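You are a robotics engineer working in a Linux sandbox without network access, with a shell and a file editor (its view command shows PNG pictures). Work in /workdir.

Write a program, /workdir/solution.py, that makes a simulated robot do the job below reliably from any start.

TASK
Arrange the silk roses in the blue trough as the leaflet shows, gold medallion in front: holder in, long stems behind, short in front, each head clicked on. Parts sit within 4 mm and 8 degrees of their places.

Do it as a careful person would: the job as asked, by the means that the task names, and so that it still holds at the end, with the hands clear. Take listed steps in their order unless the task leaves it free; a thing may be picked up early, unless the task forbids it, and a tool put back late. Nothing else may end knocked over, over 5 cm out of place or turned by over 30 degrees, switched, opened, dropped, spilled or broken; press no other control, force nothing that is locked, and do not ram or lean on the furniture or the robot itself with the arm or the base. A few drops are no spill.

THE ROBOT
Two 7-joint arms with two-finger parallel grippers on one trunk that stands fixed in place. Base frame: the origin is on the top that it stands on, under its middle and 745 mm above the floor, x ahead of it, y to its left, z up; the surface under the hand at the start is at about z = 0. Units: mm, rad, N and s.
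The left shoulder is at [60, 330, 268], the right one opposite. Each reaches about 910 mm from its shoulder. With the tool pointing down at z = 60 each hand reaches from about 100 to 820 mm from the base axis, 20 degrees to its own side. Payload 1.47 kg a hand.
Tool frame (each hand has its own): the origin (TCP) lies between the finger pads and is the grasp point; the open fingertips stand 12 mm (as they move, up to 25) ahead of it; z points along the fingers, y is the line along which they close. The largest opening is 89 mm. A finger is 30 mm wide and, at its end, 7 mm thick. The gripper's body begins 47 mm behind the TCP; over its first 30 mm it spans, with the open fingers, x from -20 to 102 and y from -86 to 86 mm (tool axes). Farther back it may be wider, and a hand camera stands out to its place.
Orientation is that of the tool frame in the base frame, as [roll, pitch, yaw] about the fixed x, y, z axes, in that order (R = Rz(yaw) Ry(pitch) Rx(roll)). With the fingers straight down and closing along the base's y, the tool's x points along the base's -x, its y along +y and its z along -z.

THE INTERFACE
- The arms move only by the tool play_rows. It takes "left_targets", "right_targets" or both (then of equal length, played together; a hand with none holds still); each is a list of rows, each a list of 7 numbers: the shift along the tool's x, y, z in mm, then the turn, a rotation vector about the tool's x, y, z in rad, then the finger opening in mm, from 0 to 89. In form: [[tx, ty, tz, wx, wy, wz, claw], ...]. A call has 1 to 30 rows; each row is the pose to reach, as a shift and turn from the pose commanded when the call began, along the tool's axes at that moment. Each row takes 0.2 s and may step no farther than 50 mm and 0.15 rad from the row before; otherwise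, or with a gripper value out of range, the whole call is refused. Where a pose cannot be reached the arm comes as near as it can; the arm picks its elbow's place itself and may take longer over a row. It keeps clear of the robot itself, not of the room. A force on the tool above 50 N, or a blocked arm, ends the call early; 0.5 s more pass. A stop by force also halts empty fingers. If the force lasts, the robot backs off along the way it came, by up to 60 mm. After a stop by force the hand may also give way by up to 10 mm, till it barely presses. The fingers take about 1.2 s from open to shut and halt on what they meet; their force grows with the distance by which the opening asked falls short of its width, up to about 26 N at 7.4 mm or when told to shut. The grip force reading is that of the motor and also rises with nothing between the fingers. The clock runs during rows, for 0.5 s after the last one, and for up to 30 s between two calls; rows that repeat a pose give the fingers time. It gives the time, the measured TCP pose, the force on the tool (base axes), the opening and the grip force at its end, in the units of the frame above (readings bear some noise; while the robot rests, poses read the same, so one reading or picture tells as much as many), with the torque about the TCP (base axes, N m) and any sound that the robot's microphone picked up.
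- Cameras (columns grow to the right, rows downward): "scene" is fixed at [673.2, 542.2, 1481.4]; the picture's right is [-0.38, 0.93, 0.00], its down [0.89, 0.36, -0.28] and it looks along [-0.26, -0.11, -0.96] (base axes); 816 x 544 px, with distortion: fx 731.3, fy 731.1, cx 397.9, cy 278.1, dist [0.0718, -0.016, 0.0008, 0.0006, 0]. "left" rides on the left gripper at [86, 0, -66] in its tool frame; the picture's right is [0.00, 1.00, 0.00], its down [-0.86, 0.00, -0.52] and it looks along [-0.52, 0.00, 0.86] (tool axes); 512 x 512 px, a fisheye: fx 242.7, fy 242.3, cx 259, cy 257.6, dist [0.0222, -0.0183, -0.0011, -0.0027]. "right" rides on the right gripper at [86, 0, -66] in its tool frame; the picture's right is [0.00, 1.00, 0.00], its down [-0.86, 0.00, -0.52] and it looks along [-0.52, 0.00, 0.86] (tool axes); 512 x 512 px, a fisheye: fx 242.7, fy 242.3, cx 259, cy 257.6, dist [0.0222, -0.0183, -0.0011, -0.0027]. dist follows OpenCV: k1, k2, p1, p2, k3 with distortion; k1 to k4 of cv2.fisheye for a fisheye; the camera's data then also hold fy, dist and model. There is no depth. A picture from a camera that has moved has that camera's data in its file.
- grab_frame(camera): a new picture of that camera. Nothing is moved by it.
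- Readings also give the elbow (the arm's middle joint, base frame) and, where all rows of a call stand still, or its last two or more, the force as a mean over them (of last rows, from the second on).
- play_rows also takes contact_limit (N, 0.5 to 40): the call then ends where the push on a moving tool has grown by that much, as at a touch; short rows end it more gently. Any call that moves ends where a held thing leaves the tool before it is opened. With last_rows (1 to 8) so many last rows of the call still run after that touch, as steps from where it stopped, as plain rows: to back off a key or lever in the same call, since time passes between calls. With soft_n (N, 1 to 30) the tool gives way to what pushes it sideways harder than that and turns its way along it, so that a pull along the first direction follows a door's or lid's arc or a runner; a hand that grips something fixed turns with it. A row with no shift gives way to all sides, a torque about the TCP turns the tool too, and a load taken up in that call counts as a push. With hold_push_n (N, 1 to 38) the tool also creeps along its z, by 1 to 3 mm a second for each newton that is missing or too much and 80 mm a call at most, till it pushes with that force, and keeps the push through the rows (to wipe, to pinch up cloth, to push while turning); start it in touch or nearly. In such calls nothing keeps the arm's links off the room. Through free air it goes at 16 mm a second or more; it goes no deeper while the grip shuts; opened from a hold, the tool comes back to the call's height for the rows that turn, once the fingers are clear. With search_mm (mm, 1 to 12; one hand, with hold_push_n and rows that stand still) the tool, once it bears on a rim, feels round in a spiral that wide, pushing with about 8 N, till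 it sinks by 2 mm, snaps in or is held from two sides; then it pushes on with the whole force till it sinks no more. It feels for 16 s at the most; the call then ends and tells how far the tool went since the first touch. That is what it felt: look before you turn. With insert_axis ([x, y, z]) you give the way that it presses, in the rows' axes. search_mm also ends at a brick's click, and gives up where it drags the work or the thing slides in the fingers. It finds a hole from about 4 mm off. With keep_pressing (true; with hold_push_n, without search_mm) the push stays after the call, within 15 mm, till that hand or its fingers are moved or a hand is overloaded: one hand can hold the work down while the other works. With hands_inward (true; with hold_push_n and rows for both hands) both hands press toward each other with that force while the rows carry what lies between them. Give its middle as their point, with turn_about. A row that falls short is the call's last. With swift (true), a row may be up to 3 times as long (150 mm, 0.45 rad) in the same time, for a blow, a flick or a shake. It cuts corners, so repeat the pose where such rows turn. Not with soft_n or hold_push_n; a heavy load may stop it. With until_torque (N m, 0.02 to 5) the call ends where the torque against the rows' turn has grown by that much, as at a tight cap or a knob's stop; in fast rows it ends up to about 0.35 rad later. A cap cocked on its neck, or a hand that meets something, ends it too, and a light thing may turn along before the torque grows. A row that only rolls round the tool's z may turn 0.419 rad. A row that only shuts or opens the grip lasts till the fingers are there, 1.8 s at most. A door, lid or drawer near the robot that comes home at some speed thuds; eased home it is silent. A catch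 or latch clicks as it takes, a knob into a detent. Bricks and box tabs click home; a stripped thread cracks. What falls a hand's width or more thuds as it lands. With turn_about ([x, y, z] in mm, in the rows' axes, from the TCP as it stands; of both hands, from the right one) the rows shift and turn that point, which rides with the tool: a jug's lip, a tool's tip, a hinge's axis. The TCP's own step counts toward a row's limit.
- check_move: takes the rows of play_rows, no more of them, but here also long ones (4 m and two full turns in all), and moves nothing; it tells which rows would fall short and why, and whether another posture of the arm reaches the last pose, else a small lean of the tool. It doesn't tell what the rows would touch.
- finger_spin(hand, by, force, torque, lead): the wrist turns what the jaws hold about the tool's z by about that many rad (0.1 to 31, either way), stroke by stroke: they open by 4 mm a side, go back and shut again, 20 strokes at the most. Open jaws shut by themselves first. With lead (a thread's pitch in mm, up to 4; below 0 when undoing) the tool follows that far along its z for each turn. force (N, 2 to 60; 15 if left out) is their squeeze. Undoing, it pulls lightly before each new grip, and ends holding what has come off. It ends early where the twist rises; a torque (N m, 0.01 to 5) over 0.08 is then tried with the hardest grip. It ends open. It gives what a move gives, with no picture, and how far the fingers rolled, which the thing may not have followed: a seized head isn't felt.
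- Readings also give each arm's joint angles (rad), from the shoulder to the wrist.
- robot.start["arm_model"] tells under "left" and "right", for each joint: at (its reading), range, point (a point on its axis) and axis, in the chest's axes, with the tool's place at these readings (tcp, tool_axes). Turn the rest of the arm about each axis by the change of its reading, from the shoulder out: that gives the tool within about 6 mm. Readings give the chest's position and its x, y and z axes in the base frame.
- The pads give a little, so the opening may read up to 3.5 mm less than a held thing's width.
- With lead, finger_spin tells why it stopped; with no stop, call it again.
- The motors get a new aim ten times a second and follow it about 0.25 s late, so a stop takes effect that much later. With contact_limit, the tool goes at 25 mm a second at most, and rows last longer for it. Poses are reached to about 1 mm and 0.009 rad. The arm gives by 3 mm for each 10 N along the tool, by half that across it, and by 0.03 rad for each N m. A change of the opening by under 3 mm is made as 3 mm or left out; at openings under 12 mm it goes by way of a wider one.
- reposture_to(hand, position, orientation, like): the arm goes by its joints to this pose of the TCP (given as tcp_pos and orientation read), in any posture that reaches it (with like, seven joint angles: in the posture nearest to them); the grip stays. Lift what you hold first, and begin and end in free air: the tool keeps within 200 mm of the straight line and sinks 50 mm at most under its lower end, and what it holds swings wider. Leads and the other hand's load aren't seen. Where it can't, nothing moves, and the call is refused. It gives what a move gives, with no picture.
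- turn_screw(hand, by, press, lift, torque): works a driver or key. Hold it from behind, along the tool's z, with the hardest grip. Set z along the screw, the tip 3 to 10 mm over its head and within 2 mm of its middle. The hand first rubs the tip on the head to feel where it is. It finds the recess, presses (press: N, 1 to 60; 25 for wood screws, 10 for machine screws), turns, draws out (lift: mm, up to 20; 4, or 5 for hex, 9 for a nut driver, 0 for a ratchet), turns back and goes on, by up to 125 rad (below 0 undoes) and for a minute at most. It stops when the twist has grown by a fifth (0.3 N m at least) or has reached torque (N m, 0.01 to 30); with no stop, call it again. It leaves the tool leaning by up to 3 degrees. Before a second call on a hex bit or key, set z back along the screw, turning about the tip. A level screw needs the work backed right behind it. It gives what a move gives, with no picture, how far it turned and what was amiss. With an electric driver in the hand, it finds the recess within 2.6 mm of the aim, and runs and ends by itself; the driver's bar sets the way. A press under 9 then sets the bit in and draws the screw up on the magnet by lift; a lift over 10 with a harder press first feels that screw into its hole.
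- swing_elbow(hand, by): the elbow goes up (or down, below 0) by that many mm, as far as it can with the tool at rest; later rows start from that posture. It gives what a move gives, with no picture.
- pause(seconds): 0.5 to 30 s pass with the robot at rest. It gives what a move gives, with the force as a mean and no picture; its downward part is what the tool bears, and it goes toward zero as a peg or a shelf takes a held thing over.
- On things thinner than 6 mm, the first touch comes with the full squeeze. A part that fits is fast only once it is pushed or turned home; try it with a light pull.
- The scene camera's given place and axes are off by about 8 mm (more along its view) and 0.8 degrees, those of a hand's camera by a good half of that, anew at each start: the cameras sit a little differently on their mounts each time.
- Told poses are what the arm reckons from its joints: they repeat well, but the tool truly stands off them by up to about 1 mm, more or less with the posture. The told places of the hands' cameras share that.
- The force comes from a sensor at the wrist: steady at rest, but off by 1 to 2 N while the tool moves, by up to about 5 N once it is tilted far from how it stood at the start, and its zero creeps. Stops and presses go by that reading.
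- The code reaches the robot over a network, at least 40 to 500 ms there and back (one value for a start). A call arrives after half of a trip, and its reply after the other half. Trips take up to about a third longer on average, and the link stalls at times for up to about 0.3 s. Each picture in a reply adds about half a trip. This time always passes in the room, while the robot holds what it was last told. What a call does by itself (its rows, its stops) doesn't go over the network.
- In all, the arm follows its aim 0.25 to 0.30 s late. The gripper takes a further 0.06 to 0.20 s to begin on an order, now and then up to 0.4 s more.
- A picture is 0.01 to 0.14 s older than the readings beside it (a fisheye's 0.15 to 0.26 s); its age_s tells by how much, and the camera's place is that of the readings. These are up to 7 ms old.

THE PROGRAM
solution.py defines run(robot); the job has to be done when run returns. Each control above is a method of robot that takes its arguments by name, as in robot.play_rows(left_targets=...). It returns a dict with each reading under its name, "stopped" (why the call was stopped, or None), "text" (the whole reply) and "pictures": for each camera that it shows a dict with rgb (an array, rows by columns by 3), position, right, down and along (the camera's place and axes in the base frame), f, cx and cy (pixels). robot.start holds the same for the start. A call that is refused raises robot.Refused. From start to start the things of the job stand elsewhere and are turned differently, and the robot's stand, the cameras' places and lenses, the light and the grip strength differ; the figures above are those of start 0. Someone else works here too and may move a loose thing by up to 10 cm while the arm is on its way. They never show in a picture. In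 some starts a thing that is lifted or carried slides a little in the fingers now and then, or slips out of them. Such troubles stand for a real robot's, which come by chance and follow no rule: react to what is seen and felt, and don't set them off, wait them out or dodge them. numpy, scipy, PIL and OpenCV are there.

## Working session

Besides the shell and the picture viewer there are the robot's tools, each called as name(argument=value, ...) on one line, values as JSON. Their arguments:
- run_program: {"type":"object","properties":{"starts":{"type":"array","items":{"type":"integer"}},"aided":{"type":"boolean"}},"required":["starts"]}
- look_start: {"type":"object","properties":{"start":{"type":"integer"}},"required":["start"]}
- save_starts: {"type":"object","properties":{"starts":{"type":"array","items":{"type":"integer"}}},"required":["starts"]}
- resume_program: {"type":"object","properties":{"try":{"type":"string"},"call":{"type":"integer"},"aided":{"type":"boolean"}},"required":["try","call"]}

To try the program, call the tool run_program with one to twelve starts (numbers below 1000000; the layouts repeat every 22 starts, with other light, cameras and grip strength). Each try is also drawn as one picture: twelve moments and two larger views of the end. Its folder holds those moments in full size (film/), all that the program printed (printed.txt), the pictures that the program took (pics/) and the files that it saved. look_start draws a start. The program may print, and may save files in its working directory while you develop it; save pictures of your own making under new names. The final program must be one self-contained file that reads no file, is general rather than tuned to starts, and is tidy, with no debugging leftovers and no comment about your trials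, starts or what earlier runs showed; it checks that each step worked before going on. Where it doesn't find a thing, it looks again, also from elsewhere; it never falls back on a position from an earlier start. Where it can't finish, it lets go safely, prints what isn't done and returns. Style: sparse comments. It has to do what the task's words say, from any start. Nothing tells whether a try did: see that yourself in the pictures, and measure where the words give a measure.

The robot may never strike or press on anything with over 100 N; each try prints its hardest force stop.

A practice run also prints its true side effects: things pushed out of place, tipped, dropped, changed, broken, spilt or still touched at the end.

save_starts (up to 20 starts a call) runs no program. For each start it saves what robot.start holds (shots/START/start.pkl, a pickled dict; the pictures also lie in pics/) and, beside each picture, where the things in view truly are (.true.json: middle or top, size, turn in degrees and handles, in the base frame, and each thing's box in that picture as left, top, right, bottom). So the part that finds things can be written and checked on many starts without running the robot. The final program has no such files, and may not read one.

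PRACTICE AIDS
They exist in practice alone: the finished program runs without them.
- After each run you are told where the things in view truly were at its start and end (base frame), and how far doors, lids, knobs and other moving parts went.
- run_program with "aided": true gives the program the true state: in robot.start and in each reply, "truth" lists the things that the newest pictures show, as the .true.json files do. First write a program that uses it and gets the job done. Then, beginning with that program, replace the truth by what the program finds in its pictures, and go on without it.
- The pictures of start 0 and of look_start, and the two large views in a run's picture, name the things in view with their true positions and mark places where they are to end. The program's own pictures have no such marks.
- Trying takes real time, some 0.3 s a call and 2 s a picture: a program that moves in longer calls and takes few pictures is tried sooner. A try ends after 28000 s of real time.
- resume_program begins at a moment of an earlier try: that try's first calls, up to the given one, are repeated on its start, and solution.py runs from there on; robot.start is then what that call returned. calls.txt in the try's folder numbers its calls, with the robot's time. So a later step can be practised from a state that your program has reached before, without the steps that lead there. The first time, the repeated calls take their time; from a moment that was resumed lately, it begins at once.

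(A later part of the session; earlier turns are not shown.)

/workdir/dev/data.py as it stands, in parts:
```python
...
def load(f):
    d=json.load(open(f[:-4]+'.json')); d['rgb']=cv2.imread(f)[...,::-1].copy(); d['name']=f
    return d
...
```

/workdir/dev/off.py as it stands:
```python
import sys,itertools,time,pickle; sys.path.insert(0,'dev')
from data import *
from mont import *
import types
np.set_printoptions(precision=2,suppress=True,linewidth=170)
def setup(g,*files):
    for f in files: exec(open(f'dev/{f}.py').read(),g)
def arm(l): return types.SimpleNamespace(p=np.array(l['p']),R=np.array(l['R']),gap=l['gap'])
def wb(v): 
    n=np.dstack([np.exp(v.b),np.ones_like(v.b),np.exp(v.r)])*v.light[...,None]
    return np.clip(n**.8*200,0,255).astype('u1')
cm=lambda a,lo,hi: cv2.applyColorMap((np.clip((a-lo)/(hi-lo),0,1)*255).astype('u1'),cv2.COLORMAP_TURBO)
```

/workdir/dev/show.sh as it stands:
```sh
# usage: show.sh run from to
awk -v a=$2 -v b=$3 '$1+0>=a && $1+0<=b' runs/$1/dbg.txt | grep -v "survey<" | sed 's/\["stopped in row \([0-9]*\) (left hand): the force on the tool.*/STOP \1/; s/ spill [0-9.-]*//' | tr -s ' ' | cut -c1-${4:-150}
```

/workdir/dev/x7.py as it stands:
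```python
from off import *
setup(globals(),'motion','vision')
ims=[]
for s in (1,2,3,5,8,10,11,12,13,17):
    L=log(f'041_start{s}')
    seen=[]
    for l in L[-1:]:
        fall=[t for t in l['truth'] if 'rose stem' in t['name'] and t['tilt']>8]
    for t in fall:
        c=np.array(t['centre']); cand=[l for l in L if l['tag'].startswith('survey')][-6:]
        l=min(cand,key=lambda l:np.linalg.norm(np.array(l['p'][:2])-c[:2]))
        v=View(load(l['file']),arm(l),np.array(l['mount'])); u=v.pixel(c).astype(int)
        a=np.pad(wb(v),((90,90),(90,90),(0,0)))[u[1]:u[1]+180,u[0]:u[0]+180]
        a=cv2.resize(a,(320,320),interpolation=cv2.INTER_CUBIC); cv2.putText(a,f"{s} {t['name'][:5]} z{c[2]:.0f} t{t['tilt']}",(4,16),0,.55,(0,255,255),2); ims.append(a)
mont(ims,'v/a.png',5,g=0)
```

View /workdir/v/a.png

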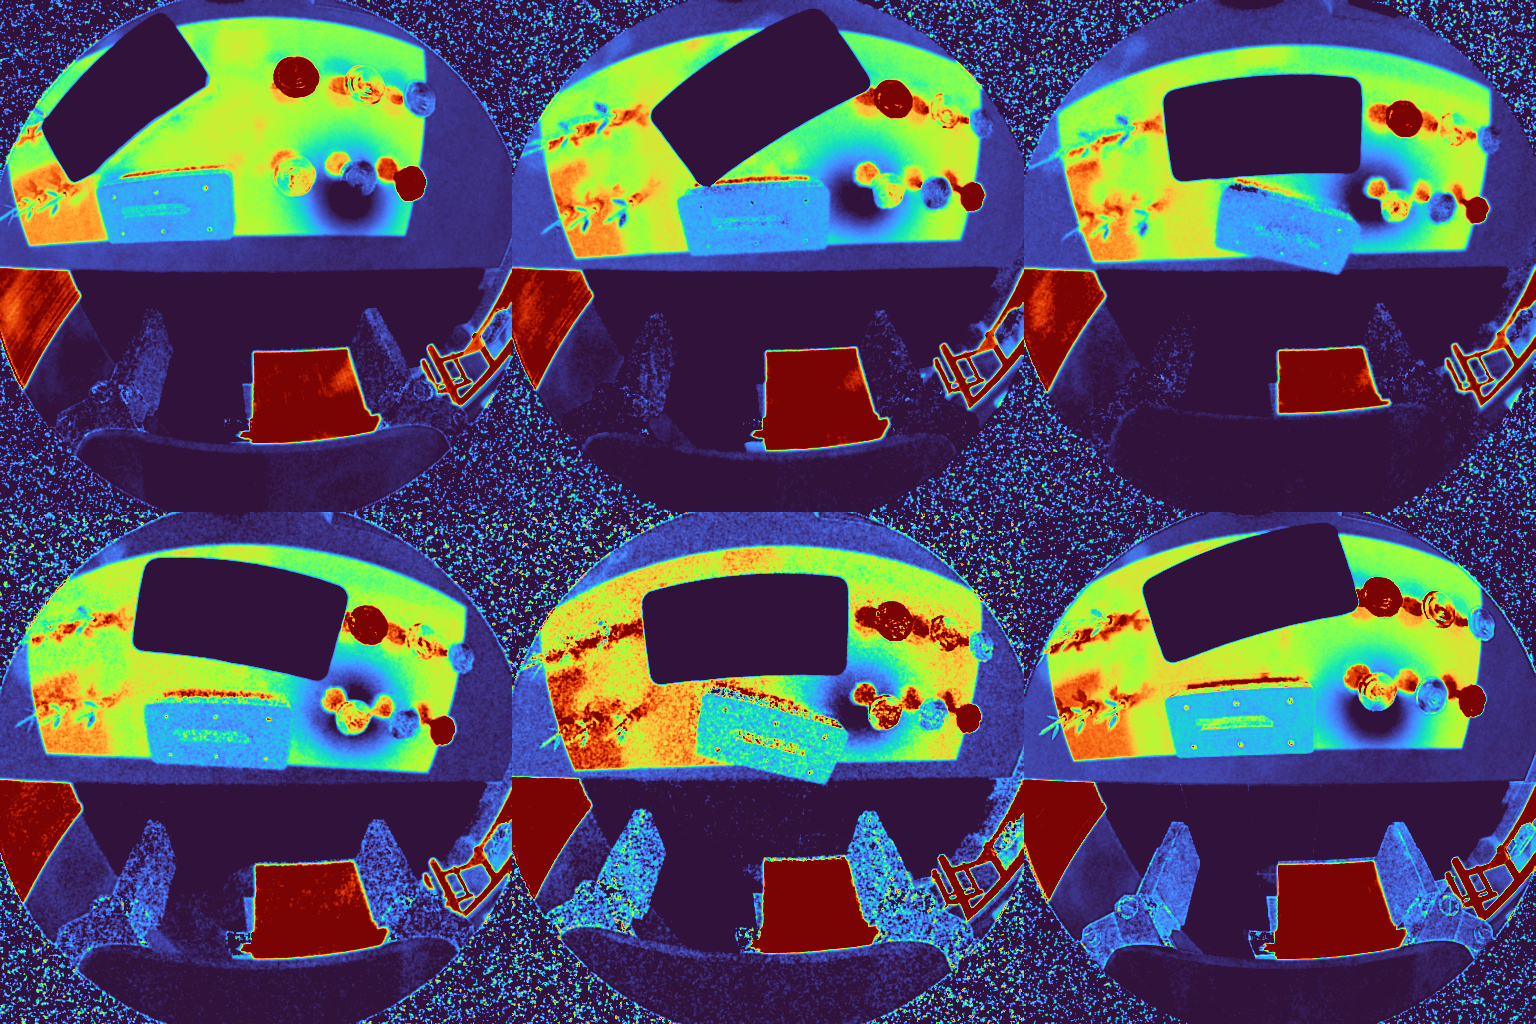

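```bash
cd /workdir; sed -i 's/u=v.pixel(c).astype(int)/u=np.clip(v.pixel(c).astype(int),0,511)/' dev/x7.py; python dev/x7.py; grep -h -E "DROP" runs/041*/dbg.txt | awk '{print $4,$6}' | tr '\n' ';'; sh dev/show.sh 041_start11 410 720 150 | grep -v "fit best_fit short\|survey"
```

```text
long 0.25;long 0.81;short 0.08;long 0.44;short 0.91;long 0.33;long 0.01;short 0.44;long 0.90;short 0.48;long 0.95;long 0.28;short 0.51;long 0.91;short 0.22;long 0.97;short 0.94;short 0.59;short 0.04;long 0.59;short 0.92;long 0.46;long 0.56;long 0.30;short 0.47;long 0.31;long 0.90; 427.4 look 58 track<approach [297.3 193.5 225. ] 2.07 88.7
 427.4 fit refit_trough trough [262.58 198.1 0. ] d [-0.83 -0.12 0. ] dyaw -0.0 share 0.99 err [-0.42 -0.9 0. ] yaw -0.4 tilt 0.0/0
 427.4 spot_hole [255.28 270.45 80. ]
 438.8 look 59 pick_lying<stand_up [ 255.5 -174. 110.4] -0.67 19.6
 451.5 look 60 pick_lying<stand_up [ 254.3 -173.3 109.2] -3.08 19.6
 451.5 fit best_fit long [ 273.59 -113.12 18.55] d [-0.37 -0.96 0.05] dyaw -0.3 share 0.90 err [0.12 0.28 1.89] yaw 179.1 tilt 96.0/96
 480.6 take long [-94.25 -0. 7.75] gap 8.0
 485.1 lift [ 0.4 0.4 -0.4]
 501.8 X [420.1 238.4 35. ] [0.4 0.2 0.3] STOP 13
 508.2 lower long [374.91 321.11 27.25] lean 96.0
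 517.0 look 61 pick_lying<stand_up [405.4 264.8 108.9] 0.13 19.6
 528.2 look 62 pick_lying<stand_up [405.1 265.9 109.7] -2.27 19.6
 528.2 fit best_fit long [377.03 321.32 25.31] d [ 0.17 -0.63 -0.18] dyaw -0.1 share 0.87 err [ 0.17 -0.39 1.79] yaw 179.2 tilt 94.9/95
 545.3 X [423.7 230.1 37.7] [1. 0.1 0.7] STOP 12
 547.1 take long [-92.01 -0. 46.67] gap 8.0
 551.6 lift [ 0.7 0.1 -0.1]
 555.0 look 63 stand_up<g [409.6 257.1 251. ] -1.09 8.0
 555.0 fit stand_up long [419.79 237.43 150.01] d [ 0.5 -0.97 0.01] dyaw -0.0 share 0.05 err [-0.52 1.02 0.01] yaw -168.7 tilt 0.6/0
 561.4 X [324.1 272.6 251.6] [-0.7 1.4 1.6] ['the left forearm leant on something, up to 93 N', 'stopped in row 6 (left hand): the arm was blocked (fo
 561.4 TROUBLE the hand touched something
 563.9 X [325.2 273.7 267.1] [-0.7 1.7 0.7] ['the left forearm leant on something, up to 85 N', 'stopped in row 3 (left hand): the arm was blocked (fo
 566.0 X [326.7 273.8 293.1] [-0.3 1.8 1.2] ['the left forearm leant on something, up to 85 N', 'stopped in row 2 (left hand): the arm was blocked (fo
 583.8 X [418.7 238.7 45.6] [0.1 0.6 0.1] STOP 18
 590.2 lower long [375.88 319.64 -2.4 ] lean 74.1
 626.0 fit best_fit long [374.66 320.28 27.53] d [-1.17 -0.21 2.75] dyaw 0.7 share 0.84 err [-0.62 0.94 0.04] yaw 0.6 tilt 98.5/95
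 626.0 take_stock [('short', [384.0, -92.0, 9.0], 0.0), ('short', [383.0, -17.0, 9.0], 0.0), ('short', [382.0, 58.0, 9.0], 0.0), ('long', [375.0, 320.
 626.0 TRUE [('long ', [406.0, 264.0, 18.0], 95), ('long ', [406.0, 264.0, 18.0], 95)]
 632.6 look 70 track<approach [297.8 193.9 224.9] 2.07 88.4
 632.6 fit refit_trough trough [262.76 197.8 0. ] d [-0.66 -0.42 0. ] dyaw -0.1 share 0.99 err [-0.24 -1.2 0. ] yaw -0.4 tilt 0.0/0
 632.6 spot_hole [255.45 270.19 80. ]
 644.2 look 71 pick_lying<stand_up [405. 264.5 109.9] 0.14 19.6
 656.9 look 72 pick_lying<stand_up [405.6 264.9 109.9] -2.26 19.6
 656.9 fit best_fit long [375.88 319.89 25.77] d [ 0.34 -0.63 0.18] dyaw -0.3 share 0.87 err [-0.56 -0.58 2.03] yaw 178.6 tilt 95.1/95
 675.9 take long [-93.48 0. 9.21] gap 8.0
 680.4 lift [0.4 0.5 0.1]
 713.6 X [419.1 237.1 34.6] [0.2 0.6 0.9] STOP 13
```

View /workdir/v/a.png

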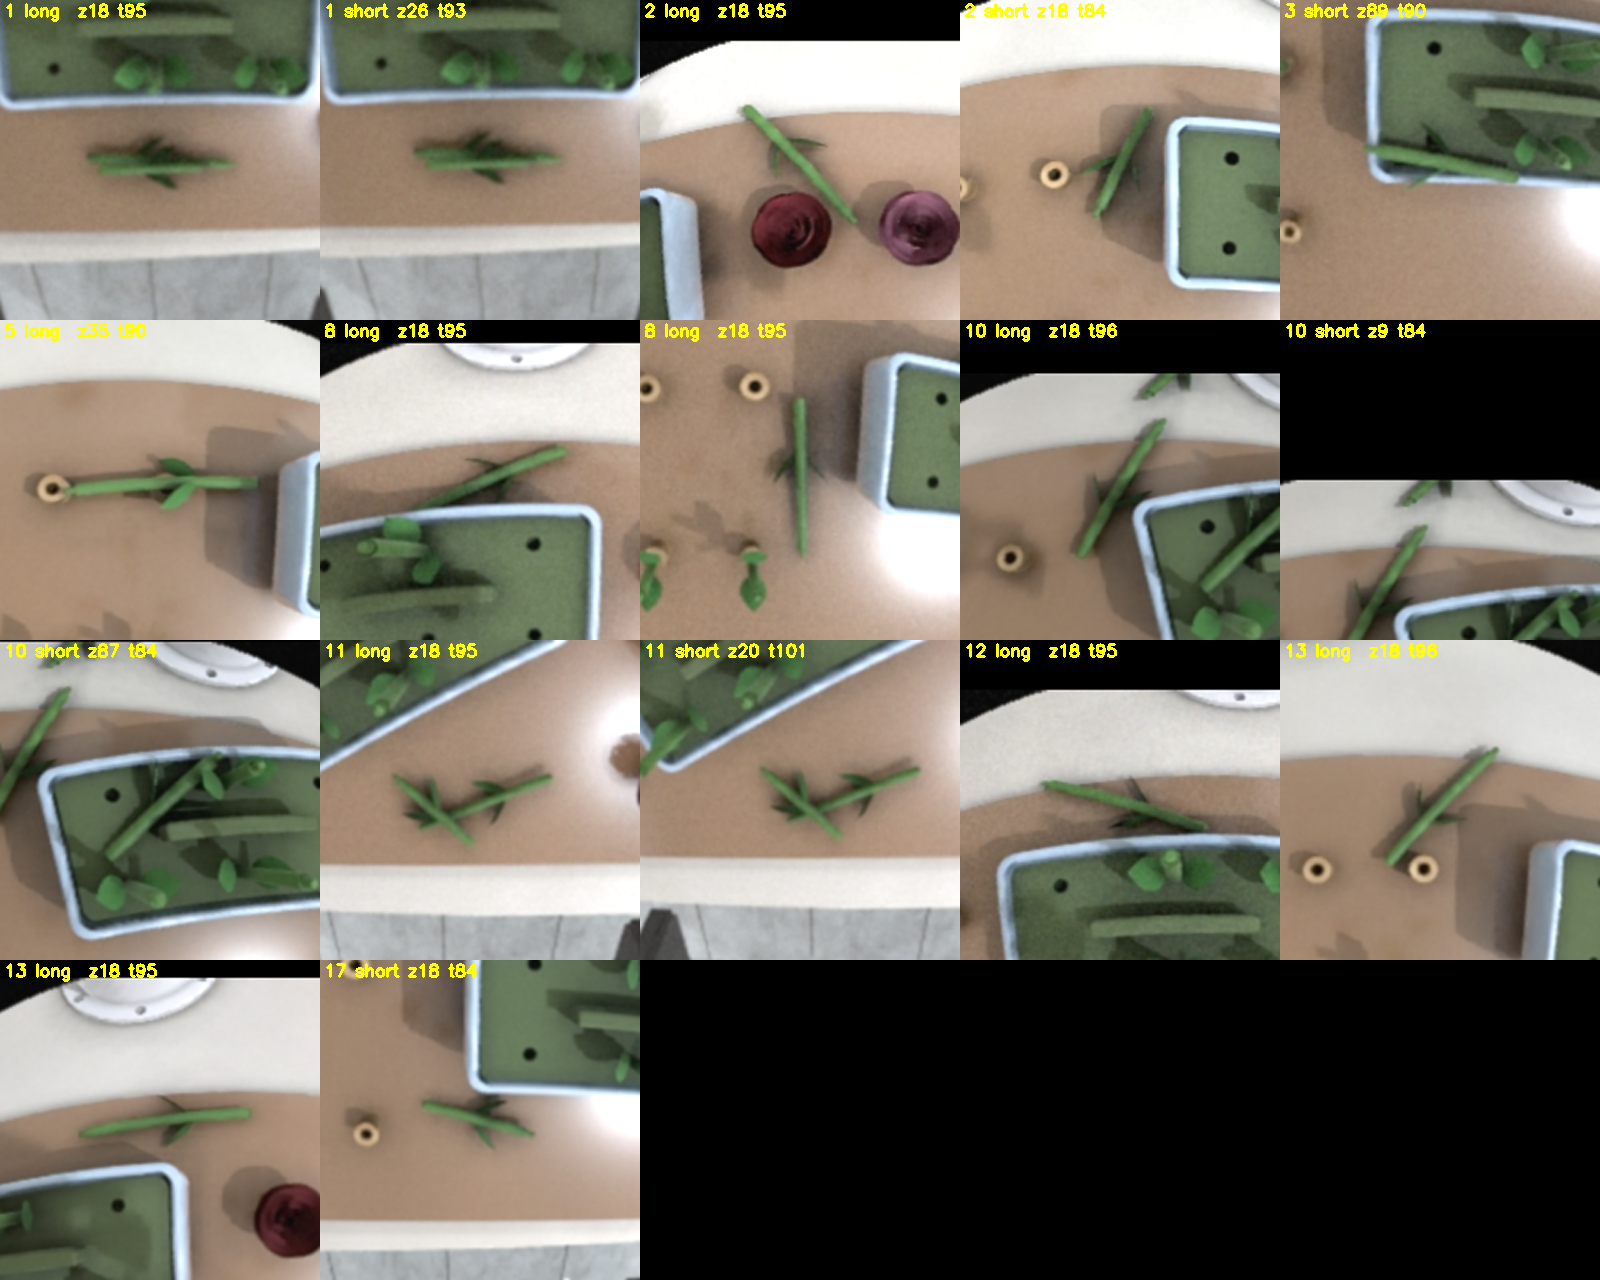

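```bash
cd /workdir; python - <<'E'
import pickle,numpy as np
st=pickle.load(open('shots/20/start.pkl','rb')); print(np.round(st['arm_model']['left']['range'],2).tolist()); print(np.round(st['arm_model']['left']['point']).tolist(),st['arm_model']['left']['tcp'])
E
grep -h "fit best_fit" runs/03[357]*/dbg.txt runs/040*/dbg.txt | grep "tilt 0.0/0" | sed 's/.*share \([0-9.]*\).*/\1/' | sort -n | awk '{a[NR]=$1} END{print NR, a[1],a[2],a[3],a[int(NR*.02)],a[int(NR/2)]}'; grep "take_stock\|fit best_fit" runs/041_start5/dbg.txt | grep -v look | sed -n 8,20p | cut -c1-200; grep -n "" runs/036_start323/calls.txt | sed -n 1,5p | cut -c1-200; grep -i -c thud runs/036_start323/calls.txt
```

```text
[[-3.05, 3.05], [-2.02, 2.06], [-3.05, 3.05], [-0.05, 3.16], [-3.05, 3.05], [-1.66, 3.11], [-3.05, 3.05]]
[[60.0, 330.0, 0.0], [60.0, 330.0, 0.0], [11.0, 236.0, 273.0], [54.0, 260.0, 289.0], [352.0, 446.0, 308.0], [352.0, 446.0, 308.0], [415.0, 489.0, 210.0]] [415.1, 488.5, 60.7]
187 0.78 0.79 0.80 0.80 0.91
 246.4   fit best_fit short [387.7   -9.03   9.  ] d [-0.04  0.09  0.  ] dyaw -0.4 share 0.88 err [ 1.7  -1.03 -0.5 ] yaw -0.2 tilt 0.0/0
 246.4   fit best_fit short [265.86 165.36   9.  ] d [-0.08  1.13  0.  ] dyaw -0.5 share 0.70 err [ 1.86 18.36 20.5 ] yaw -85.0 tilt 0.0/90
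 246.4   fit best_fit long [257.73  -0.22   9.  ] d [0.09 0.03 0.  ] dyaw -0.0 share 0.89 err [ 0.73 -0.22  0.  ] yaw 0.9 tilt 0.0/0
 246.4   fit best_fit short [397.49 140.73   9.  ] d [-0.09  0.05  0.  ] dyaw -0.1 share 0.86 err [ 1.49 -1.27 -0.5 ] yaw 0.8 tilt 0.0/0
 246.4   fit best_fit short [392.61  65.83   9.  ] d [-0.04  0.02  0.  ] dyaw 0.3 share 0.88 err [ 1.61 -1.17 -0.5 ] yaw 0.5 tilt 0.0/0
 246.4   fit best_fit short [265.45 141.15   9.  ] d [ 0.51 10.98  0.  ] dyaw -2.5 share 0.68 err [ 1.45 -5.85 20.5 ] yaw -87.1 tilt 0.0/90
 246.4   fit best_fit short [265.34 139.62   9.  ] d [ 0.37 10.84  0.  ] dyaw -2.1 share 0.67 err [ 1.34 -7.38 20.5 ] yaw -86.9 tilt 0.0/90
 246.4   fit best_fit short [265.46 144.14   9.  ] d [0.16 8.42 0.  ] dyaw -0.5 share 0.70 err [ 1.46 -2.86 20.5 ] yaw -88.1 tilt 0.0/90
 246.4   fit best_fit short [265.45 142.51   9.  ] d [ 0.59 10.73  0.  ] dyaw -4.1 share 0.69 err [ 1.45 -4.49 20.5 ] yaw -88.4 tilt 0.0/90
 246.4   fit best_fit short [265.44 143.66   9.  ] d [0.56 9.93 0.  ] dyaw -3.7 share 0.70 err [ 1.44 -3.34 20.5 ] yaw -88.5 tilt 0.0/90
 246.4   fit best_fit short [265.41 141.81   9.  ] d [ 0.15 10.87  0.  ] dyaw -1.0 share 0.69 err [ 1.41 -5.19 20.5 ] yaw -87.3 tilt 0.0/90
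 246.4   fit best_fit short [265.46 143.25   9.  ] d [0.14 9.84 0.  ] dyaw -1.5 share 0.69 err [ 1.46 -3.75 20.5 ] yaw -88.0 tilt 0.0/90
 246.4   fit best_fit short [265.48 144.36   9.  ] d [0.5  8.05 0.  ] dyaw -3.0 share 0.70 err [ 1.48 -2.64 20.5 ] yaw -88.1 tilt 0.0/90
1:1 1.1 s play_rows
2:2 4.5 s play_rows
3:3 5.8 s play_rows
4:4 8.1 s reposture_to
5:5 13.3 s reposture_to
0
```

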